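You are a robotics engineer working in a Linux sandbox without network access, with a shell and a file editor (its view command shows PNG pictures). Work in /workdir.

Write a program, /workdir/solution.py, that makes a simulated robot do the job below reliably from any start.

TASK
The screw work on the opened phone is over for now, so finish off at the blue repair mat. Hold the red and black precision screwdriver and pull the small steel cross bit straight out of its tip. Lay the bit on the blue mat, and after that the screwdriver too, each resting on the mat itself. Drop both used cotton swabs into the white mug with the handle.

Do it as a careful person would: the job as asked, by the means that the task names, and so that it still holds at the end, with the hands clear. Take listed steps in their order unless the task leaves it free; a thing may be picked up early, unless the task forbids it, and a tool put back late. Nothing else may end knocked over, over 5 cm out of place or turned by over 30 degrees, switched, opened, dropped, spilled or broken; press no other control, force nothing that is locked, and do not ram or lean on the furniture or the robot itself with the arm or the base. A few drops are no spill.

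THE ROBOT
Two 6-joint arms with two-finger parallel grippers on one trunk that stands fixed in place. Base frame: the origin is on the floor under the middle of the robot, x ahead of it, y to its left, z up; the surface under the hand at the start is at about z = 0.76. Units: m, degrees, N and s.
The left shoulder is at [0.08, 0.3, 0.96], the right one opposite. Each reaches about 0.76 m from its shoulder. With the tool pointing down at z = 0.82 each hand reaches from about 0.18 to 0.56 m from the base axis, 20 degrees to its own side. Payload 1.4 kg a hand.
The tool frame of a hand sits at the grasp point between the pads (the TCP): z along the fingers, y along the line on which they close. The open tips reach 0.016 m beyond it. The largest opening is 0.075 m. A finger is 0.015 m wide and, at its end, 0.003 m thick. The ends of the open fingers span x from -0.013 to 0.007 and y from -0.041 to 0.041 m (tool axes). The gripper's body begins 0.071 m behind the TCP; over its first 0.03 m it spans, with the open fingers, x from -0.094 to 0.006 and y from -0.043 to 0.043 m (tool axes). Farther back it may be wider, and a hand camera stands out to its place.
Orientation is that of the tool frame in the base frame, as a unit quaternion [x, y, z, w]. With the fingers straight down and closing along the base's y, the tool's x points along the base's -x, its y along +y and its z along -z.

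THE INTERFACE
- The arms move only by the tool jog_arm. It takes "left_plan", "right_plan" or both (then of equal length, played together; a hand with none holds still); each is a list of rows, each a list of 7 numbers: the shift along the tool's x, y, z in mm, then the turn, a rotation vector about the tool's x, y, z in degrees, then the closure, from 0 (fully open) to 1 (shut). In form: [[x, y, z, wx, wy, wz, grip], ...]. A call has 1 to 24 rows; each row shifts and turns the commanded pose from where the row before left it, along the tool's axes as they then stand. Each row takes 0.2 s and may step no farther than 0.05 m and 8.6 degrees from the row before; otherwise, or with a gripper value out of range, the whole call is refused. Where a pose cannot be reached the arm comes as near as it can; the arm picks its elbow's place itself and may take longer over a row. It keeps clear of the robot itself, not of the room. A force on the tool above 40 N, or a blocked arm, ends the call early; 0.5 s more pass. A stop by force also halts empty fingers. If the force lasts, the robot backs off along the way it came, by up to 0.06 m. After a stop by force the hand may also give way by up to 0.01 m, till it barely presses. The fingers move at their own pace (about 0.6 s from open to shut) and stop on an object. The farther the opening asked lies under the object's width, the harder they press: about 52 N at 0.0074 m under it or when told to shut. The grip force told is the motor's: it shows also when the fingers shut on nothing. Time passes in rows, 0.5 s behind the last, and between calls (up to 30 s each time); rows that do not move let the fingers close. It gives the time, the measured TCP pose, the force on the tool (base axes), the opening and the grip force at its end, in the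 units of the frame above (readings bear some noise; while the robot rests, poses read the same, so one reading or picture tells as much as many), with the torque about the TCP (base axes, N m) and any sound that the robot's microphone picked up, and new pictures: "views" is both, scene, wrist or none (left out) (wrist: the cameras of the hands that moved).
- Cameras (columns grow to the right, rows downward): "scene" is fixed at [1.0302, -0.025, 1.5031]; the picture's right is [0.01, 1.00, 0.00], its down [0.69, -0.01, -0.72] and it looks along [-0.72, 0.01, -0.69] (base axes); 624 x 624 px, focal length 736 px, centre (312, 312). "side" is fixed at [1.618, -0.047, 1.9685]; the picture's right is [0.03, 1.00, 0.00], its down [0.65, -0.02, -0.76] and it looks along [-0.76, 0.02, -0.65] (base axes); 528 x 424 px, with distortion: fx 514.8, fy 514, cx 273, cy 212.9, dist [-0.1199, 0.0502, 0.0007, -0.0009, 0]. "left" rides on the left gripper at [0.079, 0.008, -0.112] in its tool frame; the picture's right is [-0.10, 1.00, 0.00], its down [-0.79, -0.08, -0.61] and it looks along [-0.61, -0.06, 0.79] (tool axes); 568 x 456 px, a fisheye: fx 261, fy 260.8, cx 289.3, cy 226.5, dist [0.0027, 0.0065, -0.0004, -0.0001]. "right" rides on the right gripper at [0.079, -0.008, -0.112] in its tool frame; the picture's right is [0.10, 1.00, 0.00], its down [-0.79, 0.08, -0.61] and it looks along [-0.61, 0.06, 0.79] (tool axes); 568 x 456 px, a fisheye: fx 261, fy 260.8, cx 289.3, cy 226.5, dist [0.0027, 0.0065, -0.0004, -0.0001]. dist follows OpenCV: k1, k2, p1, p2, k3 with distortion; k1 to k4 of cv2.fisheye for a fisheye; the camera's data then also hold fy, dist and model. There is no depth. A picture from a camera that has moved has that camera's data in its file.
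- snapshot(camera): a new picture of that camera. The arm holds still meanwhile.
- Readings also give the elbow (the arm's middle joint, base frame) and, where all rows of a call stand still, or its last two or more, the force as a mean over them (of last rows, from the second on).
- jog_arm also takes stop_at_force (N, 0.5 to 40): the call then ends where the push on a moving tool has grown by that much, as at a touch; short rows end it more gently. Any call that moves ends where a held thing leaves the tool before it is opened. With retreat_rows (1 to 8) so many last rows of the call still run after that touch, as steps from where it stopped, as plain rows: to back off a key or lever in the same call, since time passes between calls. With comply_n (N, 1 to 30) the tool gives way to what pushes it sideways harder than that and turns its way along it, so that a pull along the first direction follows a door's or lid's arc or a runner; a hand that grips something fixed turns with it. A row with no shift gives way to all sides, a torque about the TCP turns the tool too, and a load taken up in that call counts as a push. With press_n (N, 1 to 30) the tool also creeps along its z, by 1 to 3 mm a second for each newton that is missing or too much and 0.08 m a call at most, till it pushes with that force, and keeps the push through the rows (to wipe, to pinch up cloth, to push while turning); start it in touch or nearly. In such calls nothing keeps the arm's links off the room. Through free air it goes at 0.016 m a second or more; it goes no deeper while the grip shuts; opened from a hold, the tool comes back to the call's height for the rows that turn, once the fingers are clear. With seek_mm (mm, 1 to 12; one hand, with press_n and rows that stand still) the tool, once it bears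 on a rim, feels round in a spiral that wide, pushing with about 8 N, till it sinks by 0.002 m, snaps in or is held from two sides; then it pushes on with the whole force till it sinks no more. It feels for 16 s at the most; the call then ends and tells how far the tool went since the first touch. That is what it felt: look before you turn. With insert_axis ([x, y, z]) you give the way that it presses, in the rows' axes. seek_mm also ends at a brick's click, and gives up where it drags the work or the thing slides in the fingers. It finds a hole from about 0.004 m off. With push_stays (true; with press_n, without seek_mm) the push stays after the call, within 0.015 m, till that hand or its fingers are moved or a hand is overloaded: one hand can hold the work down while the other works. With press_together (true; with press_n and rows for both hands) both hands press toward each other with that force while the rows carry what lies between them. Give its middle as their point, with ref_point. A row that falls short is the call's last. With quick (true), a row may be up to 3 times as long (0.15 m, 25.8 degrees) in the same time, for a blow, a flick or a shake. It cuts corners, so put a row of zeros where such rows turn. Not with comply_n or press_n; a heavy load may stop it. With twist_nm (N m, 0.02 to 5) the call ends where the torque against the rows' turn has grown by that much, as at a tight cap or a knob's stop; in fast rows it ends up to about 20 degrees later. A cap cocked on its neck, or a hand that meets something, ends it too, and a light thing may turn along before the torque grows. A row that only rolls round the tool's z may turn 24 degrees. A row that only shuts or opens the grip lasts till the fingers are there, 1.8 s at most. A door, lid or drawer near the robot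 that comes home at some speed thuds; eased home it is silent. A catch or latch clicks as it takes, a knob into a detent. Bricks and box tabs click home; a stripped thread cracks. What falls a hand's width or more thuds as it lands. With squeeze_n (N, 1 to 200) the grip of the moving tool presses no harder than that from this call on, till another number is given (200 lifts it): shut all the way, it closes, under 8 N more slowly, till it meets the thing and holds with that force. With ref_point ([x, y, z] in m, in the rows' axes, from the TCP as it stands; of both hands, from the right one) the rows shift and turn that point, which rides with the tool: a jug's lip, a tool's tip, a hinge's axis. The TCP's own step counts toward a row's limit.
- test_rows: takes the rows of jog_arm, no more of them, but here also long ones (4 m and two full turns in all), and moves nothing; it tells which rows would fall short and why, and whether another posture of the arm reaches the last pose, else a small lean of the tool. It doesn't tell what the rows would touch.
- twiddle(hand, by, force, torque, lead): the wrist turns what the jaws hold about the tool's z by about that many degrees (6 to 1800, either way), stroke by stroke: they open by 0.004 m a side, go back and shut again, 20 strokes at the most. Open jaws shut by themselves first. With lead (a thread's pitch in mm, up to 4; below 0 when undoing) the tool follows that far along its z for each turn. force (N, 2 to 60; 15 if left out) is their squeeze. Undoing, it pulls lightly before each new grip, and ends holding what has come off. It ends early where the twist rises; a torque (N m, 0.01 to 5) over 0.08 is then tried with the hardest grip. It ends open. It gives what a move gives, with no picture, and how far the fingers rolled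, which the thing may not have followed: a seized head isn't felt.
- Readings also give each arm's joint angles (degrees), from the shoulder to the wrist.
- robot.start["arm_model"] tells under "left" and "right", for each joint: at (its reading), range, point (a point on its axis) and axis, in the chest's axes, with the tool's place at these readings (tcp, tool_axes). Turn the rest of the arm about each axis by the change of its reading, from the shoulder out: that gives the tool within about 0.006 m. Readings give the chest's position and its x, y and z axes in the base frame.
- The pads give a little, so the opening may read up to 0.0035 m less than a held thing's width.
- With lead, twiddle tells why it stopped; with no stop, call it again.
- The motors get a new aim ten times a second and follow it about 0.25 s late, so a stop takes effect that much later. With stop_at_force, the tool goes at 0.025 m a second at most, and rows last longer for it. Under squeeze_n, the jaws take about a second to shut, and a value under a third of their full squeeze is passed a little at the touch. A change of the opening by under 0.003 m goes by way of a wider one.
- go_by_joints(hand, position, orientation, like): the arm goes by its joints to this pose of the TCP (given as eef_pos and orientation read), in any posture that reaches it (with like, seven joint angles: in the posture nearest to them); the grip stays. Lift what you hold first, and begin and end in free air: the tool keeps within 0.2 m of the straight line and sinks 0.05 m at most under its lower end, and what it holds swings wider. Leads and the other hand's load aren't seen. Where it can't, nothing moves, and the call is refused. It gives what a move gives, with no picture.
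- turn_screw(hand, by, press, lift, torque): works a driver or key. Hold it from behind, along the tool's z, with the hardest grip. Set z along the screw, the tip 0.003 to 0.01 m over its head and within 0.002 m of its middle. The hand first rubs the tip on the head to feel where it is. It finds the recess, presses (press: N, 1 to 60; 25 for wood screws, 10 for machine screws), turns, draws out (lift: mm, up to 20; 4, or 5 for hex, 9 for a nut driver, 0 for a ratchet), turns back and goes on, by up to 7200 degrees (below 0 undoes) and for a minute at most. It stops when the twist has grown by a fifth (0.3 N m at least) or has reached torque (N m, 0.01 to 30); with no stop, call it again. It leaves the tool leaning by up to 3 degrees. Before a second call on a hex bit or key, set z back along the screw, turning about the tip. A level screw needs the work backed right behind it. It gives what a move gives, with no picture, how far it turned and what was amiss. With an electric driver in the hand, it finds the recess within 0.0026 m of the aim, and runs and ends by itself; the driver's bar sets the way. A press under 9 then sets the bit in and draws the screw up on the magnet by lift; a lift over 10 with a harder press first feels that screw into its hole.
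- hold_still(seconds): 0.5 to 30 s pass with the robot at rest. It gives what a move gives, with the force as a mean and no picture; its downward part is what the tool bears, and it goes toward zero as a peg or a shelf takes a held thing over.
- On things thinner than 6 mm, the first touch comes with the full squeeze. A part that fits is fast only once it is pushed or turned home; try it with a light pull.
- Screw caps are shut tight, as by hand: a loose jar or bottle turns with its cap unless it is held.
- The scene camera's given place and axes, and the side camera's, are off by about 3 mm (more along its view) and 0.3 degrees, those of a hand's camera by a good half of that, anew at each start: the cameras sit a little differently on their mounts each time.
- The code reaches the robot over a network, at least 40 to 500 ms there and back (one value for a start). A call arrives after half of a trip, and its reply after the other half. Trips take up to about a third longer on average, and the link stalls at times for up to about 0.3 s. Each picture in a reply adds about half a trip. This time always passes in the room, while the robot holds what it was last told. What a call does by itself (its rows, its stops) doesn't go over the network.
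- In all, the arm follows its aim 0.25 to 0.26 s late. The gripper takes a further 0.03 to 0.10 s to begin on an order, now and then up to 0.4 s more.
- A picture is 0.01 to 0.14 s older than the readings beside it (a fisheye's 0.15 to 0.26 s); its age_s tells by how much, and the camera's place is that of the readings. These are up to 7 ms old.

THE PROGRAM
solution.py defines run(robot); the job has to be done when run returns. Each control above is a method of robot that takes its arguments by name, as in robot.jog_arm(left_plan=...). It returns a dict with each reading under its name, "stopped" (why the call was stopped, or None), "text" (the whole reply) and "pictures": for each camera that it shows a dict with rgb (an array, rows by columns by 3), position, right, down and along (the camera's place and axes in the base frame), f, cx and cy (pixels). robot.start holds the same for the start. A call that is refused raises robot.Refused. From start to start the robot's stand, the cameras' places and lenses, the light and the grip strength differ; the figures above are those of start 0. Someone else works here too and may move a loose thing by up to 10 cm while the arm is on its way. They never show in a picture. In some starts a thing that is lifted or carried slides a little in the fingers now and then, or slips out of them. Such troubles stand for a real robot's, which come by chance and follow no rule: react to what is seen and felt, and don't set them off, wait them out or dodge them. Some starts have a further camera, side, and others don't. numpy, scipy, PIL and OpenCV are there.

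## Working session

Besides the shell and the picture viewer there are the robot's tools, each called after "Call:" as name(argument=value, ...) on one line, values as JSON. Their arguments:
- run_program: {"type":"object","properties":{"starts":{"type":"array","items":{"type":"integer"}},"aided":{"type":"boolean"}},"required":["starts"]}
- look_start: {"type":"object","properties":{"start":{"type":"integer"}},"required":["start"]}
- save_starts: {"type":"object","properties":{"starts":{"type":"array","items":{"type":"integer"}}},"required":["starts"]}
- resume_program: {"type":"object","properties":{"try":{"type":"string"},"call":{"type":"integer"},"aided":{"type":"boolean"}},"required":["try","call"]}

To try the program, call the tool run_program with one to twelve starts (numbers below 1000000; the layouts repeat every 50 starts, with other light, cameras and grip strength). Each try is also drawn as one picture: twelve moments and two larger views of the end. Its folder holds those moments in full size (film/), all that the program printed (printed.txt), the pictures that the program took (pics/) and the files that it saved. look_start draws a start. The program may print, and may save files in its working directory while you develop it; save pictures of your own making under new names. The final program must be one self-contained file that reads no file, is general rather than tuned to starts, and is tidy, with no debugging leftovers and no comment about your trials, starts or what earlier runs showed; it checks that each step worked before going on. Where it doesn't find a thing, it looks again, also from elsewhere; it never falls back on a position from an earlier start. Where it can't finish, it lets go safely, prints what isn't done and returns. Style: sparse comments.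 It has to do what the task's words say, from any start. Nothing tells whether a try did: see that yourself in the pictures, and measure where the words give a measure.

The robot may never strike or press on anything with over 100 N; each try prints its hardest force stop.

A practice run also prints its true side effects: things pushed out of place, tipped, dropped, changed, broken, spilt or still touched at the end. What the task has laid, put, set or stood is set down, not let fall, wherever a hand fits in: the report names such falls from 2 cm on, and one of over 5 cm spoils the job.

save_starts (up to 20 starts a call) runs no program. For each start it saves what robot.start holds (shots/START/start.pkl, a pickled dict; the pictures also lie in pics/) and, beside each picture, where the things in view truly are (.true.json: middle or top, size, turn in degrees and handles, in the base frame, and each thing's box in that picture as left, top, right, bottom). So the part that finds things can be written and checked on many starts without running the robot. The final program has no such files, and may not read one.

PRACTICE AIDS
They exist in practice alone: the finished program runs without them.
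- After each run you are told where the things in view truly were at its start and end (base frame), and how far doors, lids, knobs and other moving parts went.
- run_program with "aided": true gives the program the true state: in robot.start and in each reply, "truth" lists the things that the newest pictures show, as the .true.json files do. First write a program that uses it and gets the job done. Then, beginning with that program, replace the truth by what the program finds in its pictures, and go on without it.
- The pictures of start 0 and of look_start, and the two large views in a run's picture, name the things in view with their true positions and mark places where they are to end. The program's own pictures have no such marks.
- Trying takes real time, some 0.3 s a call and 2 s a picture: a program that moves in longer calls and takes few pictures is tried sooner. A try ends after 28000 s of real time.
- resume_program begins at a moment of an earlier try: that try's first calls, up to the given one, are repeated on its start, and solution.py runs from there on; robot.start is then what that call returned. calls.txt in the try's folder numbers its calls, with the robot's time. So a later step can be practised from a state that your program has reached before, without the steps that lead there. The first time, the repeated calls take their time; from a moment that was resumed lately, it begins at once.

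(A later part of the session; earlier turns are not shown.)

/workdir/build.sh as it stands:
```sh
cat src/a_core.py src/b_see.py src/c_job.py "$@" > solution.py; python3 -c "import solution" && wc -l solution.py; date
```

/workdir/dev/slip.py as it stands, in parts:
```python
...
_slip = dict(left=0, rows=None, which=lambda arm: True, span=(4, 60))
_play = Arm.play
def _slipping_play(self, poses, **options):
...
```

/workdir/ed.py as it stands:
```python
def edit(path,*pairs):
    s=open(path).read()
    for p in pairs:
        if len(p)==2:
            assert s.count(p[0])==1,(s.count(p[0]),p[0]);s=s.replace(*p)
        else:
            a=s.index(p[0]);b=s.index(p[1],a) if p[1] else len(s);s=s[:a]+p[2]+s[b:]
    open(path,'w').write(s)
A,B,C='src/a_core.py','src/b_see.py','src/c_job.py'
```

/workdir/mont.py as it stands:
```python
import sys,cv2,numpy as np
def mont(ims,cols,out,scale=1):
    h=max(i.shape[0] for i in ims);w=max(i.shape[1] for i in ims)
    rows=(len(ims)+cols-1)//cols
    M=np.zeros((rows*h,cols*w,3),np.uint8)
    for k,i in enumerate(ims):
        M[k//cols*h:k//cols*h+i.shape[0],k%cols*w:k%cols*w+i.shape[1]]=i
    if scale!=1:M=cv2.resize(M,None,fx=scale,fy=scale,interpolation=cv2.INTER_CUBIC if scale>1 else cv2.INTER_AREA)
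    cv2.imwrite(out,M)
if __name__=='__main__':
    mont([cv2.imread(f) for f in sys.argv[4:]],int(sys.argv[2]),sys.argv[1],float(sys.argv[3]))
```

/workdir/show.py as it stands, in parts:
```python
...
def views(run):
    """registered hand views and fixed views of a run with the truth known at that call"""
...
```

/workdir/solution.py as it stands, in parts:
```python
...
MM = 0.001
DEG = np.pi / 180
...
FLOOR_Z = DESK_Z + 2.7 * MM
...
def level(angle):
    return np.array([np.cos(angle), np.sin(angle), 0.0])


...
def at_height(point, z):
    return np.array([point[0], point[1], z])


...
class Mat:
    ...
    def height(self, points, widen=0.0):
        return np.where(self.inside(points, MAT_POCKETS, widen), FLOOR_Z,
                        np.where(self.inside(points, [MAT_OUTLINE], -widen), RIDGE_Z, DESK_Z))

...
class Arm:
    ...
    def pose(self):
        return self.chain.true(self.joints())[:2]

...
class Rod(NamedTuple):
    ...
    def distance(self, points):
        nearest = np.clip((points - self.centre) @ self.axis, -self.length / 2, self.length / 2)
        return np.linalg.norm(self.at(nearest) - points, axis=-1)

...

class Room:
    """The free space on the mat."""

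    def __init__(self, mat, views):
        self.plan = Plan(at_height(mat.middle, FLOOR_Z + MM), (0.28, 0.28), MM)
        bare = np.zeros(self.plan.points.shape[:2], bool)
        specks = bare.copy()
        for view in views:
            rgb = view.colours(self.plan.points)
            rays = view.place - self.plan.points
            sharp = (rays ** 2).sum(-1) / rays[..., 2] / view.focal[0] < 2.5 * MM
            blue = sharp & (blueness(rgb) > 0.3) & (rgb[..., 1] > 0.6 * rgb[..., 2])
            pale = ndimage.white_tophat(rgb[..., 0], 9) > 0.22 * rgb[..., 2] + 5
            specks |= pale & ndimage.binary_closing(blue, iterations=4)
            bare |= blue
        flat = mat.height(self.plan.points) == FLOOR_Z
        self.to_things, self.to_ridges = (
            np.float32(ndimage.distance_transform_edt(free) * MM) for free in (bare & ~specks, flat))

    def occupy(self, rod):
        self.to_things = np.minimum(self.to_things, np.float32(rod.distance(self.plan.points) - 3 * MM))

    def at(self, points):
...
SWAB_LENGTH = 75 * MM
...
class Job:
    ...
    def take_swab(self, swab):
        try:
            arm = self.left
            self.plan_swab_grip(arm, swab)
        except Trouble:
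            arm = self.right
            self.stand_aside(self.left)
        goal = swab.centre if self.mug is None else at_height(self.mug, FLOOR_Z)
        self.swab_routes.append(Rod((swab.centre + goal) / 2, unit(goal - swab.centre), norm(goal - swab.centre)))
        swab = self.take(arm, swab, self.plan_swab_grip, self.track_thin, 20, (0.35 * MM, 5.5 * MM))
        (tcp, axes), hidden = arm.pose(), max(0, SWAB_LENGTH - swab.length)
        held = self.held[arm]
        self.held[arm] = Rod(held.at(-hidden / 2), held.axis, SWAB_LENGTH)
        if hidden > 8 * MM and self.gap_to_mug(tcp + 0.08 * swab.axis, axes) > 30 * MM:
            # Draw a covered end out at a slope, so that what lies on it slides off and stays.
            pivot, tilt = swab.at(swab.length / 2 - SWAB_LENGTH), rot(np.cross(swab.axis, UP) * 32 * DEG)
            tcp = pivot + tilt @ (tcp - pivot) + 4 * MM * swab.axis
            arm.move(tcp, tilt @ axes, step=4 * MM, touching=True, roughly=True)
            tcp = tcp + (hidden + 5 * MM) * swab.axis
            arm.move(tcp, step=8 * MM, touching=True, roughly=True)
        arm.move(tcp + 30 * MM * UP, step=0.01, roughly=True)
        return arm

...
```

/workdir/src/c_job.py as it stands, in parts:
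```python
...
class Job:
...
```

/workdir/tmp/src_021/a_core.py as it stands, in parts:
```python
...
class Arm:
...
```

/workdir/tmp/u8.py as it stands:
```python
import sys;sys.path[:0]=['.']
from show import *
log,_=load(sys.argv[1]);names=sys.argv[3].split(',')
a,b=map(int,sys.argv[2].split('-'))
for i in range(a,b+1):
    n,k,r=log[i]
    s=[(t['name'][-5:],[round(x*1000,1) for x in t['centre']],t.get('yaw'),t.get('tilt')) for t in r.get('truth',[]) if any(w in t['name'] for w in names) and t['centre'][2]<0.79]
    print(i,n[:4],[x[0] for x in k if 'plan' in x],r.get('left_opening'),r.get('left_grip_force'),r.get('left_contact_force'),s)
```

View /workdir/tmp/a.png

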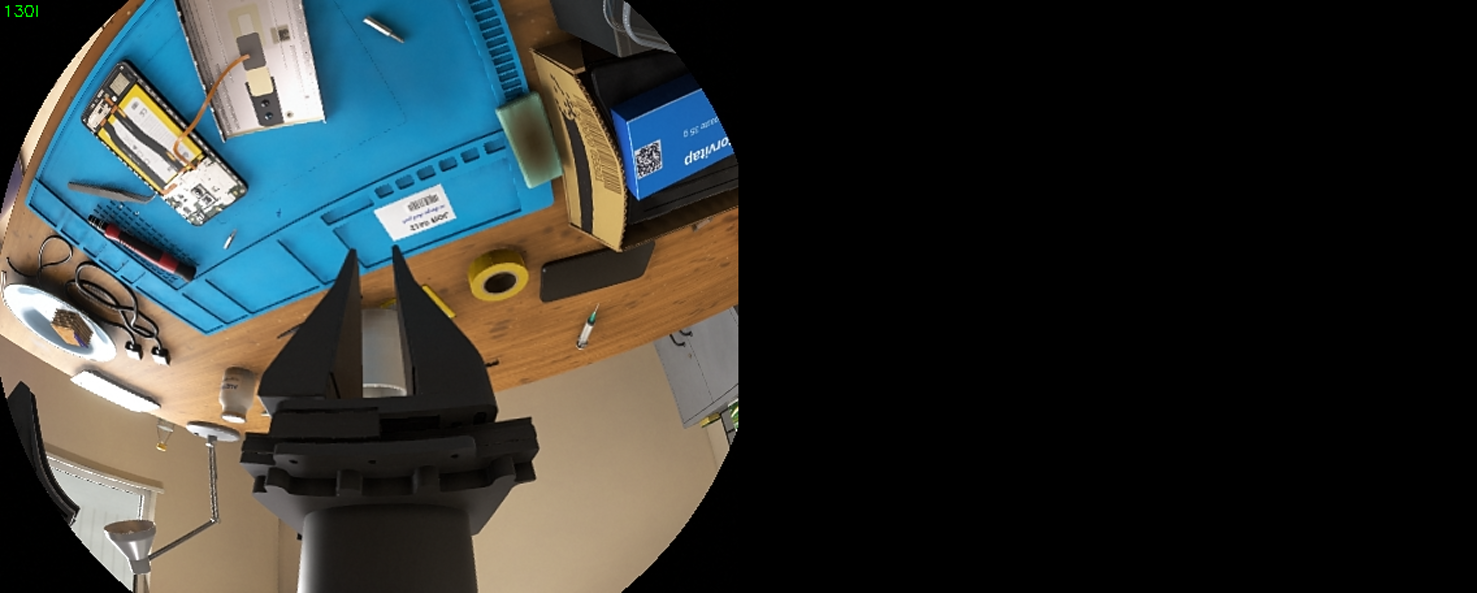

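```bash
cd /workdir && python3 tmp/u8.py 22:100 108-113 "silicone,star,opened,cover,swab" | cut -c1-330; python3 tmp/u8.py 22:105 108-110 "silicone,star,opened,cover,swab" | cut -c1-330; grep -h "TAKE Rod" runs/022_*/dbg.txt | cut -c1-110 | grep -v "L0"; grep -B1 -h "SHUT left" runs/022_*/dbg.txt | grep move | cut -c1-90
```

```text
108 snap [] None None None [('r mat', [418.0, 28.0, 763.0], -90.0, 0), (' swab', [420.0, 99.0, 765.0], 147.0, 29), ('cover', [339.0, 112.0, 769.0], 70.0, 179), ('phone', [357.0, -3.0, 767.0], -90.0, 0), ('r bit', [378.0, 180.0, 765.0], 117.0, 90)]
109 jog_ ['l'] 0.0177 0.0 [3.4, -2.2, -0.4] [('r mat', [418.0, 28.0, 763.0], -90.0, 0), (' swab', [420.0, 99.0, 765.0], 147.0, 29), ('cover', [339.0, 112.0, 769.0], 70.0, 179), ('phone', [357.0, -3.0, 767.0], -90.0, 0), ('r bit', [378.0, 180.0, 765.0], 117.0, 90)]
110 jog_ ['l'] 0.0177 0.3 [-7.3, 3.9, 1.4] [('r mat', [418.0, 28.0, 763.0], -90.0, 0), (' swab', [420.0, 99.0, 765.0], 147.0, 29), ('phone', [357.0, -3.0, 767.0], -90.0, 0), ('cover', [339.0, 112.0, 769.0], 70.0, 179), ('r bit', [378.0, 180.0, 765.0], 117.0, 90)]
111 jog_ ['l'] 0.0036 22.1 [-0.3, -0.4, 2.9] [('r mat', [417.0, 27.0, 763.0], -90.0, 0), (' swab', [429.0, 101.0, 766.0], 132.0, 26), ('phone', [356.0, -3.0, 767.0], -90.0, 0), ('cover', [335.0, 113.0, 769.0], 70.0, 179), ('r bit', [377.0, 180.0, 765.0], 118.0, 90)]
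112 jog_ ['l'] 0.0036 22.4 [-7.7, 3.8, -1.9] [('r mat', [417.0, 27.0, 763.0], -90.0, 0), ('phone', [356.0, -3.0, 767.0], -90.0, 0), ('cover', [333.0, 112.0, 783.0], 72.0, 167), ('r bit', [377.0, 180.0, 765.0], 118.0, 90)]
113 jog_ ['l'] 0.0036 22.2 [-5.1, 4.1, -1.1] [('r mat', [417.0, 27.0, 763.0], -90.0, 0), ('phone', [356.0, -3.0, 767.0], -90.0, 0), ('cover', [335.0, 108.0, 767.0], 67.0, 179)]
108 jog_ ['l'] 0.0174 0.1 [-2.3, 2.3, 2.3] [('r mat', [418.0, 28.0, 763.0], -90.0, 0), (' swab', [420.0, 99.0, 765.0], 147.0, 29), ('phone', [357.0, -3.0, 767.0], -90.0, 0), ('cover', [339.0, 112.0, 769.0], 70.0, 179), ('r bit', [378.0, 180.0, 765.0], 117.0, 90)]
109 jog_ ['l'] 0.0032 19.5 [-1.9, 1.3, 1.1] [('r mat', [418.0, 28.0, 763.0], -90.0, 0), (' swab', [426.0, 103.0, 766.0], 131.0, 55), ('phone', [357.0, -2.0, 767.0], -90.0, 0), ('cover', [338.0, 122.0, 770.0], 78.0, 179), ('r bit', [378.0, 180.0, 765.0], 117.0, 90)]
110 jog_ ['l'] 0.0032 19.5 [-2.4, 2.1, -1.5] [('r mat', [418.0, 28.0, 763.0], -90.0, 0), ('phone', [357.0, -2.0, 767.0], -90.0, 0), ('cover', [338.0, 120.0, 785.0], 79.0, 167), ('r bit', [378.0, 180.0, 765.0], 117.0, 90)]
[84] TAKE Rod((41.1 8.2 5.0) h-69 s0 L77) held Rod((-26.8 0.0 15.7) h-180 s-0 L77)
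[111] TAKE Rod((13.5 62.7 5.0) h-34 s0 L52) held Rod((20.9 -0.0 15.6) h180 s1 L52)
[81] TAKE Rod((40.9 8.0 5.0) h-69 s0 L77) held Rod((-24.2 -0.0 15.8) h180 s5 L77)
[109] TAKE Rod((14.3 61.9 5.0) h-33 s0 L52) held Rod((15.2 -0.0 13.1) h180 s0 L52)
[104] TAKE Rod((40.9 8.2 5.0) h-69 s0 L77) held Rod((-26.2 -0.0 11.7) h180 s0 L77)
[131] TAKE Rod((13.9 62.3 5.0) h-33 s0 L53) held Rod((17.6 -0.0 10.7) h180 s1 L53)
[96] TAKE Rod((40.9 8.2 5.0) h-69 s0 L76) held Rod((-25.9 0.0 14.9) h-180 s5 L76)
[123] TAKE Rod((13.8 62.2 5.0) h-34 s0 L53) held Rod((16.7 -0.0 11.9) h180 s-0 L53)
[81] TAKE Rod((41.0 8.2 5.0) h-69 s0 L77) held Rod((-24.6 0.0 16.7) h-180 s5 L77)
[108] TAKE Rod((13.8 62.1 5.0) h-33 s0 L53) held Rod((13.9 -0.0 12.9) h180 s0 L53)
[82] TAKE Rod((41.0 8.2 5.0) h-69 s0 L77) held Rod((-22.8 -0.0 13.6) h-180 s1 L77)
[109] TAKE Rod((13.9 62.3 5.0) h-33 s0 L53) held Rod((18.4 -0.0 12.7) h180 s0 L53)
[86] TAKE Rod((40.9 8.2 5.0) h-69 s0 L76) held Rod((-24.8 -0.0 15.9) h-180 s5 L76)
[117] TAKE Rod((14.2 61.9 5.0) h-34 s0 L52) held Rod((13.7 -0.0 12.6) h180 s0 L52)
[82] TAKE Rod((40.8 8.5 5.0) h-69 s0 L75) held Rod((-24.8 0.0 17.0) h-180 s5 L75)
[109] TAKE Rod((14.3 62.1 5.0) h-33 s0 L52) held Rod((15.1 -0.0 15.0) h180 s0 L52)
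[83] move left (31.4 32.9 13.2) err (0.1 0.3 7.8) F3 q [ 35  61  59  60  90 -33] t 133.1
[110] move left (27.2 54.2 13.2) err (0.6 -0.0 6.5) F8 q [ 31  58  64  58  90 -16] t 172.6
[80] move left (31.2 33.1 13.6) err (1.9 -1.2 4.9) F2 q [ 26  57  65  50  86 -44] t 120.5
[108] move left (28.4 53.8 13.2) err (0.3 -0.8 4.6) F8 q [ 25  58  63  55  90 -40] t 160.5
[103] move left (31.4 32.9 13.2) err (-0.5 -1.0 3.3) F3 q [ 39  49  81  47  89 -32] t 152.
[130] move left (28.0 53.7 13.2) err (0.6 -1.5 2.7) F3 q [ 35  47  85  45  89 -15] t 190.5
[95] move left (31.0 33.8 13.6) err (0.7 0.2 3.8) F5 q [ 31  43  93  43  87 -36] t 160.4
[122] move left (27.9 53.5 13.2) err (0.6 -0.2 3.7) F3 q [ 28  45  89  48  90 -18] t 204.4
[80] move left (31.2 33.3 13.6) err (-0.4 -1.2 5.8) F4 q [ 27  51  77  50  84 -41] t 121.6
[107] move left (28.3 53.8 13.2) err (-0.4 0.3 4.7) F5 q [ 26  53  75  54  87 -38] t 159.6
[81] move left (31.4 32.9 13.2) err (3.3 -3.3 4.9) F2 q [ 35  59  62  56  88 -36] t 129.7
[108] move left (28.0 53.6 13.2) err (2.1 -1.1 4.7) F4 q [ 31  56  67  54  88 -19] t 169.9
[85] move left (31.0 33.7 13.6) err (1.7 -0.7 5.0) F2 q [ 26  57  65  51  85 -43] t 134.8
[116] move left (28.3 53.7 13.2) err (-0.3 0.0 4.3) F12 q [ 25  59  62  56  89 -39] t 181.
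[81] move left (30.8 34.5 13.6) err (0.7 -1.5 6.2) F5 q [ 37  46  86  44  88 -28] t 128.3
[108] move left (28.0 53.6 13.2) err (-0.8 -0.1 7.0) F3 q [ 35  49  82  50  91 -10] t 167.
```

```bash
cd /workdir && cat > tmp/e2.py <<'E'
import sys;sys.path[:0]=['.']
from ed import *
edit(B,
("""        flat = mat.height(self.plan.points) == FLOOR_Z
        self.to_things, self.to_ridges = (
            np.float32(ndimage.distance_transform_edt(free) * MM) for free in (bare & ~specks, flat))

    def occupy(self, rod):
        self.to_things = np.minimum(self.to_things, np.float32(rod.distance(self.plan.points) - 3 * MM))
""","""        self.free = bare & ~specks
        self.to_things, self.to_ridges = clearance(self.free), clearance(mat.height(self.plan.points) == FLOOR_Z)

    def occupy(self, rod, radius=3 * MM):
        self.free &= rod.distance(self.plan.points) > radius
        self.to_things = clearance(self.free)

    def vacate(self, rod):
        self.free |= rod.distance(self.plan.points) < 6 * MM
        self.to_things = clearance(self.free)
"""),
("""class Room:""","""def clearance(free):
    return np.float32(ndimage.distance_transform_edt(free) * MM)


class Room:"""))
edit(C,
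("""        (tcp, axes), hidden = arm.pose(), max(0, SWAB_LENGTH - swab.length)
""","""        self.room.vacate(swab)
        (tcp, axes), hidden = arm.pose(), max(0, SWAB_LENGTH - swab.length)
"""))
E
python3 tmp/e2.py; cat > tmp/v2.py <<'E'
import sys;sys.path[:0]=['.']
from show import *
import solution as S
ims=[]
for s in (100,101,105):
    mat,off,V=views(f'22:{s}')
    room=S.Room(mat,[v for i,c,v,t in V if i<=10 and v.registered])
    a=np.clip(room.to_things/MM*20,0,255).astype(np.uint8)
    room.vacate(S.Rod(at_height(mat.middle,.765)+[.041,.0082,0],level(-69*DEG),.077))
    b=np.clip(room.to_things/MM*20,0,255).astype(np.uint8)
    ims+=[cv2.cvtColor(x[250:370,230:390],cv2.COLOR_GRAY2BGR) for x in (a,b)]
mont(ims,6,'tmp/a.png',1.5)
E
sh build.sh dev/logwrap.py; python3 tmp/v2.py
```

```text
1466 solution.py
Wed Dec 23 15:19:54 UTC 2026
```

View /workdir/tmp/a.png

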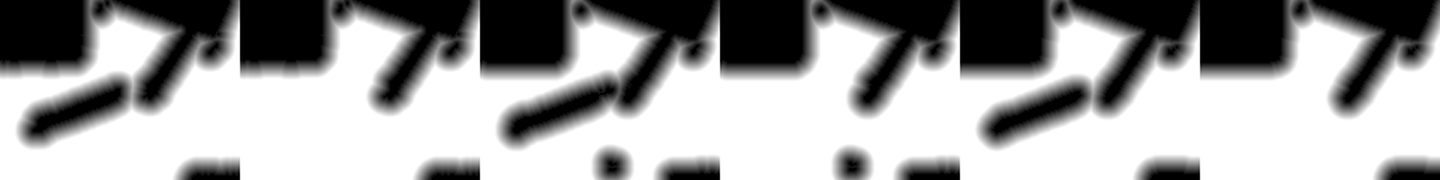

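```bash
cd /workdir && cat dev/slip.py dev/t_swab.py dev/resume.py; python3 show.py 22:100 0 2 1.2
```

```text
_rng = np.random.default_rng()
_slip = dict(left=0, rows=None, which=lambda arm: True, span=(4, 60))
_play = Arm.play
def _slipping_play(self, poses, **options):
    if options.get('squeeze_n'):
        _play(self, poses, **options)
        if self.holding and _slip['left'] > 0 and _slip['which'](self):
            _slip['rows'], _slip['arm'] = int(_rng.integers(*_slip['span'])), self
        return
    if _slip['rows'] is None or _slip['arm'] is not self or not self.holding:
        return _play(self, poses, **options)
    k = _slip['rows']
    if k >= len(poses):
        _slip['rows'] -= len(poses)
        return _play(self, poses, **options)
    _slip['rows'] = None; _slip['left'] -= 1
    width, rows, last = self.opening, [], self.command
    if k > 18:
        _play(self, poses[:18]); poses, k, last = poses[18:], k - 18, self.command
    poses = list(poses[:k + 3]); poses += [poses[-1]] * (k + 6 - len(poses))
    for i, (tcp, axes) in enumerate(poses):
        row = np.r_[(tcp - last[0]) @ last[1] / MM, rotvec(last[1].T @ axes) / DEG]
        rows.append([*map(float, row), 1.0 if i < k else float(1 - (width + 0.009) / FULL_OPENING)]); last = tcp, axes
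    self.readings.update(self.robot.jog_arm(**{self.name + '_plan': rows})); self.command = last
    self.closure = rows[-1][-1]
    dbg('TESTSLIP', self, self.pose()[0])
    raise Trouble('~')
Arm.play = _slipping_play

def _run(robot):
    global _rng
    _rng = np.random.default_rng(int(robot.start['pictures']['scene']['rgb'].sum()))
    job = Job(robot); job.fixed.pop('side', None)
    job.survey(); _slip.update(left=5, span=(6, 40))
    print(job.attempt(job.drop_swabs, 14), job.swabs_to_go)
    job.withdraw()

_AM = {'left': {'at': [-0.2, 7.87, 0.0, 118.24, 53.34, 89.68, -0.24], 'range': [[-148.0, 173.0], [-88.0, 118.0], [0.0, 0.0], [2.0, 175.0], [-88.0, 88.0], [2.0, 178.0], [-118.0, 118.0]], 'point': [[0.06, 0.3, -0.0409], [0.08, 0.3, 0.0], [0.08, 0.3, 0.0], [0.1161, 0.3002, 0.2615], [0.3494, 0.301, 0.1656], [0.3896, 0.3012, 0.092], [0.3505, 0.3008, 0.0563]], 'axis': [[0.0, 0.0, -1.0], [-0.0035, 1.0, 0.0], [0.0, 0.0, 0.0], [-0.0035, 1.0, 0.0], [-0.0035, 1.0, 0.0], [1.0, 0.0035, 0.0096], [-0.0096, 0.0056, 0.9999]], 'slides': [False, False, False, False, False, False, False], 'tcp': [0.3077, 0.3001, -0.0751], 'tool_axes': [[-1.0, 0.0007, -0.0096], [0.0008, 1.0, -0.0056], [0.0096, -0.0056, -0.9999]]}, 'right': {'at': [-0.25, 26.78, 0.0, 93.33, 59.95, 90.28, -0.26], 'range': [[-148.0, 173.0], [-88.0, 118.0], [0.0, 0.0], [2.0, 175.0], [-88.0, 88.0], [2.0, 178.0], [-118.0, 118.0]], 'point': [[0.06, -0.3, -0.0409], [0.08, -0.3001, 0.0], [0.08, -0.3001, 0.0], [0.1989, -0.3006, 0.2357], [0.441, -0.3017, 0.1647], [0.4804, -0.3019, 0.0906], [0.4409, -0.3019, 0.0554]], 'axis': [[0.0, 0.0, 1.0], [0.0044, 1.0, 0.0], [0.0, 0.0, 0.0], [0.0044, 1.0, 0.0], [0.0044, 1.0, 0.0], [-1.0, 0.0044, 0.0011], [-0.0011, -0.0049, -1.0]], 'slides': [False, False, False, False, False, False, False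], 'tcp': [0.3967, -0.3025, -0.0756], 'tool_axes': [[-1.0, 0.0, 0.0011], [0.0, 1.0, -0.0049], [-0.0011, -0.0049, -1.0]]}}
_run1 = run
def run(robot):
    st = dict(robot.start)
    if len(st.get('pictures', {})) < 3 or 'arm_model' not in st:
        st.update(robot.hold_still(seconds=0.5)); st.setdefault('arm_model', _AM)
        st['pictures'] = {c: robot.snapshot(camera=c)['pictures'][c] for c in ('scene', 'left', 'right')}
    class R:
        start = st; Refused = robot.Refused
        def __getattr__(s, n): return getattr(robot, n)
    _run1(R())
```

View /workdir/tmp/a.png

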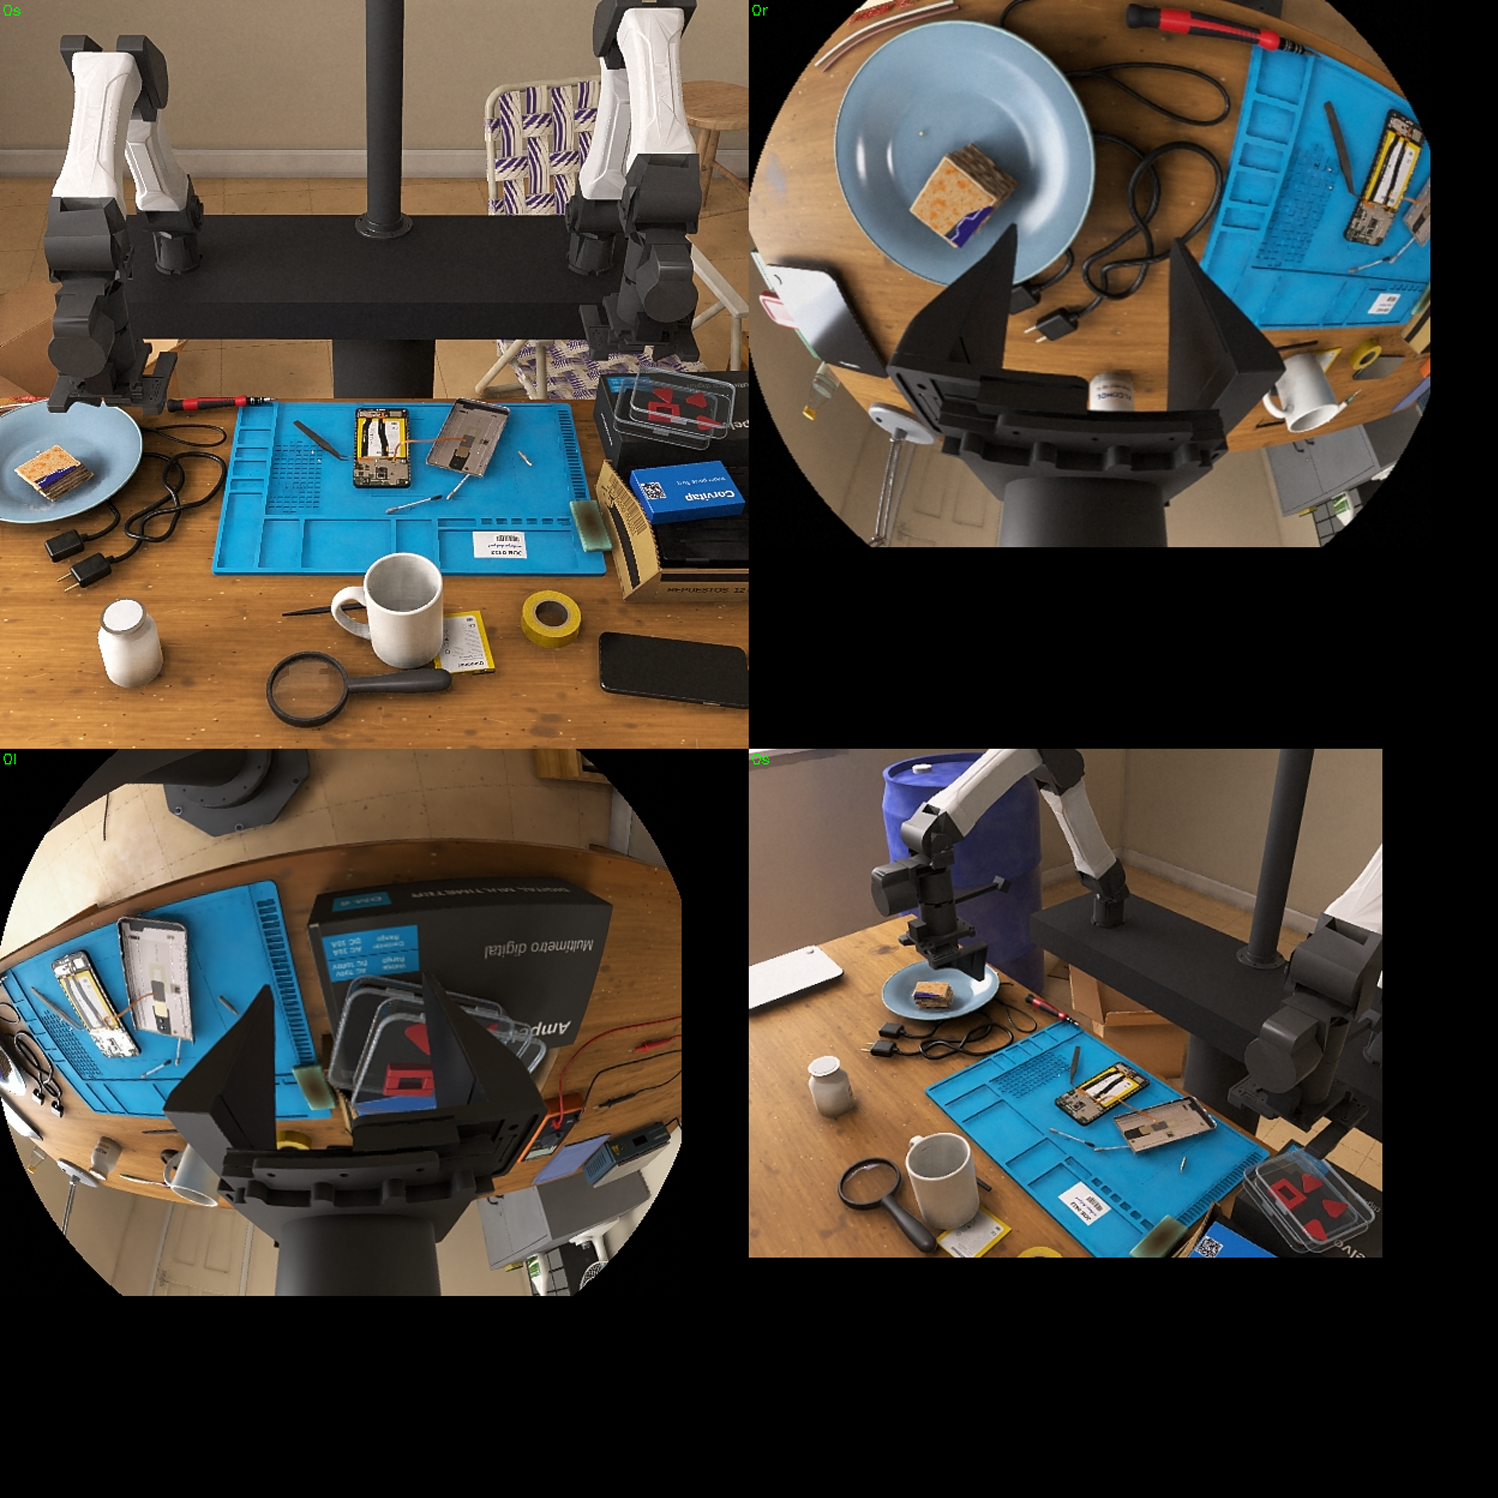

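```bash
cd /workdir && cat > dev/t_slip.py <<'E'

_run0 = _run
_shut = Arm.shut
_pending = {}
def _arming_shut(self, force):
    _shut(self, force)
    if self.holding and _left[self.name] > 0:
        _pending[self.name] = int(_rng.integers(*{'left': (5, 36), 'right': (6, 62)}[self.name]))
Arm.shut = _arming_shut
_left = dict(left=1, right=3)
def _two_play(self, poses, **options):
    if _pending.get(self.name) is None or options or not self.holding: return _play(self, poses, **options)
    _slip.update(rows=_pending[self.name], arm=self, left=1)
    try: _slipping_play(self, poses)
    finally:
        _pending[self.name] = _slip['rows']; _left[self.name] -= 1 - _slip['left']; _slip['left'] = 0
Arm.play = _two_play
def _run(robot):
    global _rng
    _rng = np.random.default_rng(int(robot.start['pictures']['scene']['rgb'].sum()))
    Job.drop_swabs = lambda self: None
    _run0(robot)
E
sh build.sh dev/logwrap.py dev/slip.py dev/t_slip.py
```

```text
1517 solution.py
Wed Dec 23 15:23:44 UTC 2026
```

Call:
run_program(starts=[108,109,110,111,112,113], aided=true)

```text
start 108: the program ran to its end; ended at 239 s after 114 calls; force stops 0; side effects: none; picture: runs/023_start108/film.png
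truly, at the start (base frame, m): precision screwdriver middle [0.227, -0.166, 0.772], turned 10.0 degrees; silicone repair mat middle [0.368, 0.078, 0.763], turned -90.0 degrees; used cotton swab middle [0.409, 0.087, 0.765], turned -69.0 degrees; mug middle [0.608, 0.054, 0.808], turned -90.0 degrees; used cotton swab middle [0.37, 0.149, 0.765], turned 147.0 degrees; wrapper scrap middle [0.389, -0.35, 0.791], turned -131.0 degrees; plastic spacer frame middle [0.345, 0.388, 0.857], turned -100.0 degrees; cracker middle [0.371, -0.365, 0.789], turned -133.0 degrees; cracker middle [0.37, -0.362, 0.784], turned -129.0 degrees; cracker middle [0.37, -0.36, 0.78], turned -131.0 degrees; foam pad case lid middle [0.328, 0.395, 0.851], turned to -0.0 degrees (shut 0.0, open 170.0); cracker middle [0.369, -0.357, 0.775], turned -134.0 degrees; scouring pad middle [0.449, 0.295, 0.77]; cracker middle [0.369, -0.355, 0.771], turned -131.0 degrees; black foam pad middle [0.328, 0.395, 0.837], turned -109.0 degrees; foam pad case middle [0.328, 0.395, 0.84], turned -109.0 degrees
truly, at the end (base frame, m): precision screwdriver middle [0.348, -0.063, 0.771], turned 101.0 degrees; silicone repair mat middle [0.368, 0.078, 0.763], turned -90.0 degrees; used cotton swab middle [0.409, 0.087, 0.765], turned -69.0 degrees; mug middle [0.608, 0.054, 0.808], turned -90.0 degrees; used cotton swab middle [0.37, 0.149, 0.765], turned 147.0 degrees; plastic spacer frame middle [0.345, 0.388, 0.857], turned -100.0 degrees; pry pick case lid middle [0.332, 0.411, 0.873], turned to -0.0 degrees (shut 0.0, open 170.0); foam pad case lid middle [0.328, 0.395, 0.851], turned to -0.0 degrees (shut 0.0, open 170.0); pry pick case middle [0.332, 0.411, 0.862], turned -109.0 degrees; black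 foam pad middle [0.328, 0.395, 0.837], turned -109.0 degrees; foam pad case middle [0.328, 0.395, 0.84], turned -109.0 degrees; pry pick middle [0.31, 0.398, 0.855], turned -80.0 degrees; wrapper scrap middle [0.389, -0.35, 0.791], turned -131.0 degrees; pry pick middle [0.362, 0.439, 0.855], turned -10.0 degrees; solder paste box middle [0.437, 0.401, 0.815], turned -81.0 degrees; cracker middle [0.371, -0.365, 0.789], turned -133.0 degrees
truly, parts that move: foam pad case lid turns from 0 (shut) to 170 (open) degrees: -0 at the start, -0 to -0 on the way, -0 at the end; pry pick case lid turns from 0 (shut) to 170 (open) degrees: -0 at the start, -0 to -0 on the way, -0 at the end; tweezer leaf turns from 3 (shut) to 0 (open) degrees: 3.2 at the start, 3.2 to 3.2 on the way, 3.2 at the end; screwdriver swivel cap turns from 0 (shut) to 360 (open) degrees: 0 at the start, -44.2 to 0 on the way, -44.2 at the end; battery plug turns from 0 (shut) to 80 (open) degrees: -0 at the start, -0 to -0 on the way, -0 at the end
pull_bit: ~
lay_bit: ~
lay_bit: ~
The job is done.

start 109: the program ran to its end; ended at 186 s after 116 calls; force stops 0; side effects: none; picture: runs/023_start109/film.png
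truly, at the start (base frame, m): precision screwdriver middle [0.277, -0.166, 0.772], turned 10.0 degrees; silicone repair mat middle [0.418, 0.078, 0.763], turned -90.0 degrees; used cotton swab middle [0.459, 0.087, 0.765], turned -69.0 degrees; mug middle [0.658, 0.054, 0.808], turned -90.0 degrees; used cotton swab middle [0.42, 0.149, 0.765], turned 147.0 degrees; pry pick middle [0.36, 0.398, 0.855], turned -80.0 degrees; wrapper scrap middle [0.439, -0.35, 0.791], turned -131.0 degrees; cracker middle [0.421, -0.365, 0.789], turned -133.0 degrees; cracker middle [0.42, -0.362, 0.784], turned -129.0 degrees; cracker middle [0.42, -0.36, 0.78], turned -131.0 degrees; foam pad case lid middle [0.378, 0.395, 0.851], turned to -0.0 degrees (shut 0.0, open 170.0); cracker middle [0.419, -0.357, 0.775], turned -134.0 degrees; plastic spacer frame middle [0.395, 0.388, 0.857], turned -100.0 degrees; cracker middle [0.419, -0.355, 0.771], turned -131.0 degrees; black foam pad middle [0.378, 0.395, 0.837], turned -109.0 degrees; foam pad case middle [0.378, 0.395, 0.84], turned -109.0 degrees
truly, at the end (base frame, m): precision screwdriver middle [0.398, -0.063, 0.771], turned 103.0 degrees; silicone repair mat middle [0.418, 0.078, 0.763], turned -90.0 degrees; used cotton swab middle [0.459, 0.087, 0.765], turned -69.0 degrees; mug middle [0.658, 0.054, 0.808], turned -90.0 degrees; used cotton swab middle [0.42, 0.148, 0.765], turned 147.0 degrees; pry pick middle [0.36, 0.398, 0.855], turned -80.0 degrees; foam pad case lid middle [0.378, 0.395, 0.851], turned to -0.0 degrees (shut 0.0, open 170.0); plastic spacer frame middle [0.395, 0.388, 0.857], turned -100.0 degrees; pry pick case lid middle [0.382, 0.411, 0.873], turned to -0.0 degrees (shut 0.0, open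 170.0); pry pick case middle [0.382, 0.411, 0.862], turned -109.0 degrees; black foam pad middle [0.378, 0.395, 0.837], turned -109.0 degrees; foam pad case middle [0.378, 0.395, 0.84], turned -109.0 degrees; wrapper scrap middle [0.439, -0.35, 0.791], turned -131.0 degrees; cracker middle [0.421, -0.365, 0.789], turned -133.0 degrees; cracker middle [0.42, -0.362, 0.784], turned -129.0 degrees; pry pick middle [0.365, 0.437, 0.855], turned 60.0 degrees
truly, parts that move: foam pad case lid turns from 0 (shut) to 170 (open) degrees: -0 at the start, -0 to -0 on the way, -0 at the end; pry pick case lid turns from 0 (shut) to 170 (open) degrees: -0 at the start, -0 to -0 on the way, -0 at the end; tweezer leaf turns from 3 (shut) to 0 (open) degrees: 3.2 at the start, 3.2 to 3.2 on the way, 3.2 at the end; screwdriver swivel cap turns from 0 (shut) to 360 (open) degrees: 0 at the start, -5.5 to 0.5 on the way, 0.5 at the end; battery plug turns from 0 (shut) to 80 (open) degrees: -0 at the start, -0 to -0 on the way, -0 at the end; multimeter box lid turns from 0 (shut) to 150 (open) degrees: -0 at the start, -0 to -0 on the way, -0 at the end
pull_bit: ~
pull_bit: ~
lay_bit: ~
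lay_bit: ~
The job is done.

start 110: the program ran to its end; ended at 193 s after 134 calls; force stops 0; side effects: none; picture: runs/023_start110/film.png
truly, at the start (base frame, m): precision screwdriver middle [0.277, -0.216, 0.772], turned 10.0 degrees; silicone repair mat middle [0.418, 0.028, 0.763], turned -90.0 degrees; used cotton swab middle [0.459, 0.037, 0.765], turned -69.0 degrees; mug middle [0.658, 0.004, 0.808], turned -90.0 degrees; used cotton swab middle [0.42, 0.099, 0.765], turned 147.0 degrees; pry pick middle [0.36, 0.348, 0.855], turned -80.0 degrees; foam pad case lid middle [0.378, 0.345, 0.851], turned to -0.0 degrees (shut 0.0, open 170.0); black foam pad middle [0.378, 0.345, 0.837], turned -109.0 degrees; pry pick case lid middle [0.382, 0.361, 0.873], turned to -0.0 degrees (shut 0.0, open 170.0); foam pad case middle [0.378, 0.345, 0.84], turned -109.0 degrees; plastic spacer frame middle [0.395, 0.338, 0.857], turned -100.0 degrees; pry pick case middle [0.382, 0.361, 0.862], turned -109.0 degrees; pry pick middle [0.365, 0.387, 0.855], turned 60.0 degrees; multimeter box lid middle [0.348, 0.389, 0.83], turned to -0.0 degrees (shut 0.0, open 150.0); black extension lead middle [0.451, -0.278, 0.765]; pry pick middle [0.412, 0.389, 0.855], turned -10.0 degrees
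truly, at the end (base frame, m): precision screwdriver middle [0.399, -0.106, 0.771], turned 111.0 degrees; silicone repair mat middle [0.418, 0.028, 0.763], turned -90.0 degrees; used cotton swab middle [0.459, 0.037, 0.765], turned -69.0 degrees; mug middle [0.658, 0.004, 0.808], turned -90.0 degrees; used cotton swab middle [0.42, 0.099, 0.765], turned 147.0 degrees; pry pick middle [0.36, 0.348, 0.855], turned -80.0 degrees; pry pick case lid middle [0.382, 0.361, 0.873], turned to -0.0 degrees (shut 0.0, open 170.0); foam pad case lid middle [0.378, 0.345, 0.851], turned to -0.0 degrees (shut 0.0, open 170.0); plastic spacer frame middle [0.395, 0.338, 0.857], turned -100.0 degrees; pry pick case middle [0.382, 0.361, 0.862], turned -109.0 degrees; black foam pad middle [0.378, 0.345, 0.837], turned -109.0 degrees; pry pick middle [0.365, 0.387, 0.855], turned 60.0 degrees; foam pad case middle [0.378, 0.345, 0.84], turned -109.0 degrees; multimeter box lid middle [0.348, 0.389, 0.83], turned to -0.0 degrees (shut 0.0, open 150.0); pry pick middle [0.412, 0.389, 0.855], turned -10.0 degrees; multimeter box middle [0.348, 0.389, 0.794], turned -88.0 degrees
truly, parts that move: foam pad case lid turns from 0 (shut) to 170 (open) degrees: -0 at the start, -0 to -0 on the way, -0 at the end; pry pick case lid turns from 0 (shut) to 170 (open) degrees: -0 at the start, -0 to -0 on the way, -0 at the end; multimeter box lid turns from 0 (shut) to 150 (open) degrees: -0 at the start, -0 to -0 on the way, -0 at the end; tweezer leaf turns from 3 (shut) to 0 (open) degrees: 3.2 at the start, 3.2 to 3.2 on the way, 3.2 at the end; screwdriver swivel cap turns from 0 (shut) to 360 (open) degrees: 0 at the start, -44.7 to 0 on the way, -44.7 at the end; battery plug turns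 from 0 (shut) to 80 (open) degrees: -0 at the start, -0 to -0 on the way, -0 at the end
lay_bit: ~
lay_screwdriver: ~
lay_screwdriver: ~
lay_screwdriver: ~
The job is done.

start 111: the program ran to its end; ended at 151 s after 87 calls; force stops 0; side effects: none; picture: runs/023_start111/film.png
truly, at the start (base frame, m): precision screwdriver middle [0.327, -0.166, 0.772], turned 10.0 degrees; silicone repair mat middle [0.468, 0.078, 0.763], turned -90.0 degrees; used cotton swab middle [0.509, 0.087, 0.765], turned -69.0 degrees; mug middle [0.708, 0.054, 0.808], turned -90.0 degrees; used cotton swab middle [0.47, 0.149, 0.765], turned 147.0 degrees; pry pick middle [0.41, 0.398, 0.855], turned -80.0 degrees; plastic spacer frame middle [0.445, 0.388, 0.857], turned -100.0 degrees; foam pad case lid middle [0.428, 0.395, 0.851], turned to -0.0 degrees (shut 0.0, open 170.0); black foam pad middle [0.428, 0.395, 0.837], turned -109.0 degrees; foam pad case middle [0.428, 0.395, 0.84], turned -109.0 degrees; pry pick case lid middle [0.432, 0.411, 0.873], turned to -0.0 degrees (shut 0.0, open 170.0); pry pick case middle [0.432, 0.411, 0.862], turned -109.0 degrees; thin black cable middle [0.373, -0.25, 0.763]; cracker middle [0.471, -0.365, 0.789], turned -133.0 degrees; cracker middle [0.47, -0.362, 0.784], turned -129.0 degrees; plate middle [0.447, -0.368, 0.774], turned -90.0 degrees
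truly, at the end (base frame, m): precision screwdriver middle [0.45, -0.064, 0.771], turned 97.0 degrees; silicone repair mat middle [0.468, 0.078, 0.763], turned -90.0 degrees; used cotton swab middle [0.509, 0.087, 0.765], turned -69.0 degrees; mug middle [0.708, 0.054, 0.808], turned -90.0 degrees; used cotton swab middle [0.47, 0.149, 0.765], turned 147.0 degrees; pry pick middle [0.41, 0.398, 0.855], turned -80.0 degrees; plastic spacer frame middle [0.445, 0.388, 0.857], turned -100.0 degrees; foam pad case lid middle [0.428, 0.395, 0.851], turned to -0.0 degrees (shut 0.0, open 170.0); pry pick case lid middle [0.432, 0.411, 0.873], turned to -0.0 degrees (shut 0.0, open 170.0); pry pick case middle [0.432, 0.411, 0.862], turned -109.0 degrees; black foam pad middle [0.428, 0.395, 0.837], turned -109.0 degrees; foam pad case middle [0.428, 0.395, 0.84], turned -109.0 degrees; pry pick middle [0.415, 0.437, 0.855], turned 60.0 degrees; pry pick middle [0.462, 0.439, 0.855], turned -10.0 degrees; multimeter box lid middle [0.398, 0.439, 0.83], turned to -0.0 degrees (shut 0.0, open 150.0); cracker middle [0.471, -0.365, 0.789], turned -133.0 degrees
truly, parts that move: foam pad case lid turns from 0 (shut) to 170 (open) degrees: -0 at the start, -0 to -0 on the way, -0 at the end; pry pick case lid turns from 0 (shut) to 170 (open) degrees: -0 at the start, -0 to -0 on the way, -0 at the end; multimeter box lid turns from 0 (shut) to 150 (open) degrees: -0 at the start, -0 to -0 on the way, -0 at the end; screwdriver swivel cap turns from 0 (shut) to 360 (open) degrees: 0 at the start, -3 to 13.1 on the way, 9.2 at the end; tweezer leaf turns from 3 (shut) to 0 (open) degrees: 3.2 at the start, 3.2 to 3.2 on the way, 3.2 at the end; battery plug turns from 0 (shut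) to 80 (open) degrees: -0 at the start, -0 to -0 on the way, -0 at the end
lay_screwdriver: ~
The job is done.

start 112: the program ran to its end; ended at 149 s after 95 calls; force stops 0; side effects: none; picture: runs/023_start112/film.png
truly, at the start (base frame, m): precision screwdriver middle [0.227, -0.216, 0.772], turned 10.0 degrees; silicone repair mat middle [0.368, 0.028, 0.763], turned -90.0 degrees; used cotton swab middle [0.409, 0.037, 0.765], turned -69.0 degrees; mug middle [0.608, 0.004, 0.808], turned -90.0 degrees; used cotton swab middle [0.37, 0.099, 0.765], turned 147.0 degrees; plastic spacer frame middle [0.345, 0.338, 0.857], turned -100.0 degrees; foam pad case lid middle [0.328, 0.345, 0.851], turned to -0.0 degrees (shut 0.0, open 170.0); pry pick case lid middle [0.332, 0.361, 0.873], turned to -0.0 degrees (shut 0.0, open 170.0); pry pick case middle [0.332, 0.361, 0.862], turned -109.0 degrees; solder paste box middle [0.437, 0.351, 0.815], turned -81.0 degrees; black foam pad middle [0.328, 0.345, 0.837], turned -109.0 degrees; pry pick middle [0.362, 0.389, 0.855], turned -10.0 degrees; foam pad case middle [0.328, 0.345, 0.84], turned -109.0 degrees; pry pick middle [0.31, 0.348, 0.855], turned -80.0 degrees; pry pick middle [0.315, 0.387, 0.855], turned 60.0 degrees; black extension lead middle [0.401, -0.278, 0.765]
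truly, at the end (base frame, m): precision screwdriver middle [0.347, -0.114, 0.771], turned 102.0 degrees; silicone repair mat middle [0.368, 0.028, 0.763], turned -90.0 degrees; used cotton swab middle [0.409, 0.037, 0.765], turned -69.0 degrees; mug middle [0.608, 0.004, 0.808], turned -90.0 degrees; used cotton swab middle [0.37, 0.099, 0.765], turned 147.0 degrees; plastic spacer frame middle [0.345, 0.338, 0.857], turned -100.0 degrees; pry pick case lid middle [0.332, 0.361, 0.873], turned to -0.0 degrees (shut 0.0, open 170.0); foam pad case lid middle [0.328, 0.345, 0.851], turned to -0.0 degrees (shut 0.0, open 170.0); pry pick case middle [0.332, 0.361, 0.862], turned -109.0 degrees; pry pick middle [0.362, 0.389, 0.855], turned -10.0 degrees; black foam pad middle [0.328, 0.345, 0.837], turned -109.0 degrees; pry pick middle [0.31, 0.348, 0.855], turned -80.0 degrees; foam pad case middle [0.328, 0.345, 0.84], turned -109.0 degrees; solder paste box middle [0.437, 0.351, 0.815], turned -81.0 degrees; pry pick middle [0.315, 0.387, 0.855], turned 60.0 degrees; multimeter box lid middle [0.298, 0.389, 0.83], turned to -0.0 degrees (shut 0.0, open 150.0)
truly, parts that move: foam pad case lid turns from 0 (shut) to 170 (open) degrees: -0 at the start, -0 to -0 on the way, -0 at the end; pry pick case lid turns from 0 (shut) to 170 (open) degrees: -0 at the start, -0 to -0 on the way, -0 at the end; multimeter box lid turns from 0 (shut) to 150 (open) degrees: -0 at the start, -0 to -0 on the way, -0 at the end; tweezer leaf turns from 3 (shut) to 0 (open) degrees: 3.2 at the start, 3.2 to 3.2 on the way, 3.2 at the end; screwdriver swivel cap turns from 0 (shut) to 360 (open) degrees: 0 at the start, -4.8 to 2 on the way, -1.3 at the end; battery plug turns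 from 0 (shut) to 80 (open) degrees: -0 at the start, -0 to -0 on the way, -0 at the end
lay_bit: ~
lay_screwdriver: ~
The job is done.

start 113: the program ran to its end; ended at 178 s after 122 calls; force stops 0; side effects: none; picture: runs/023_start113/film.png
truly, at the start (base frame, m): precision screwdriver middle [0.227, -0.166, 0.772], turned 10.0 degrees; silicone repair mat middle [0.368, 0.078, 0.763], turned -90.0 degrees; used cotton swab middle [0.409, 0.087, 0.765], turned -69.0 degrees; mug middle [0.608, 0.054, 0.808], turned -90.0 degrees; used cotton swab middle [0.37, 0.149, 0.765], turned 147.0 degrees; wrapper scrap middle [0.389, -0.35, 0.791], turned -131.0 degrees; plastic spacer frame middle [0.345, 0.388, 0.857], turned -100.0 degrees; cracker middle [0.371, -0.365, 0.789], turned -133.0 degrees; cracker middle [0.37, -0.362, 0.784], turned -129.0 degrees; cracker middle [0.37, -0.36, 0.78], turned -131.0 degrees; foam pad case lid middle [0.328, 0.395, 0.851], turned to -0.0 degrees (shut 0.0, open 170.0); scouring pad middle [0.449, 0.295, 0.77]; cracker middle [0.369, -0.357, 0.775], turned -134.0 degrees; cracker middle [0.369, -0.355, 0.771], turned -131.0 degrees; black foam pad middle [0.328, 0.395, 0.837], turned -109.0 degrees; foam pad case middle [0.328, 0.395, 0.84], turned -109.0 degrees
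truly, at the end (base frame, m): precision screwdriver middle [0.347, -0.058, 0.771], turned 115.0 degrees; silicone repair mat middle [0.368, 0.078, 0.763], turned -90.0 degrees; used cotton swab middle [0.409, 0.087, 0.765], turned -69.0 degrees; mug middle [0.608, 0.054, 0.808], turned -90.0 degrees; used cotton swab middle [0.37, 0.149, 0.765], turned 147.0 degrees; plastic spacer frame middle [0.345, 0.388, 0.857], turned -100.0 degrees; pry pick case lid middle [0.332, 0.411, 0.873], turned to -0.0 degrees (shut 0.0, open 170.0); foam pad case lid middle [0.328, 0.395, 0.851], turned to -0.0 degrees (shut 0.0, open 170.0); pry pick case middle [0.332, 0.411, 0.862], turned -109.0 degrees; wrapper scrap middle [0.389, -0.35, 0.791], turned -131.0 degrees; black foam pad middle [0.328, 0.395, 0.837], turned -109.0 degrees; foam pad case middle [0.328, 0.395, 0.84], turned -109.0 degrees; pry pick middle [0.31, 0.398, 0.855], turned -80.0 degrees; cracker middle [0.371, -0.365, 0.789], turned -133.0 degrees; solder paste box middle [0.437, 0.401, 0.815], turned -81.0 degrees; pry pick middle [0.362, 0.439, 0.855], turned -10.0 degrees
truly, parts that move: foam pad case lid turns from 0 (shut) to 170 (open) degrees: -0 at the start, -0 to -0 on the way, -0 at the end; pry pick case lid turns from 0 (shut) to 170 (open) degrees: -0 at the start, -0 to -0 on the way, -0 at the end; tweezer leaf turns from 3 (shut) to 0 (open) degrees: 3.2 at the start, 3.2 to 3.2 on the way, 3.2 at the end; screwdriver swivel cap turns from 0 (shut) to 360 (open) degrees: 0 at the start, -4.5 to 89.7 on the way, 89.7 at the end; battery plug turns from 0 (shut) to 80 (open) degrees: -0 at the start, -0 to -0 on the way, -0 at the end
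pull_bit: ~
lay_bit: ~
lay_bit: ~
lay_screwdriver: ~
The job is done.
```

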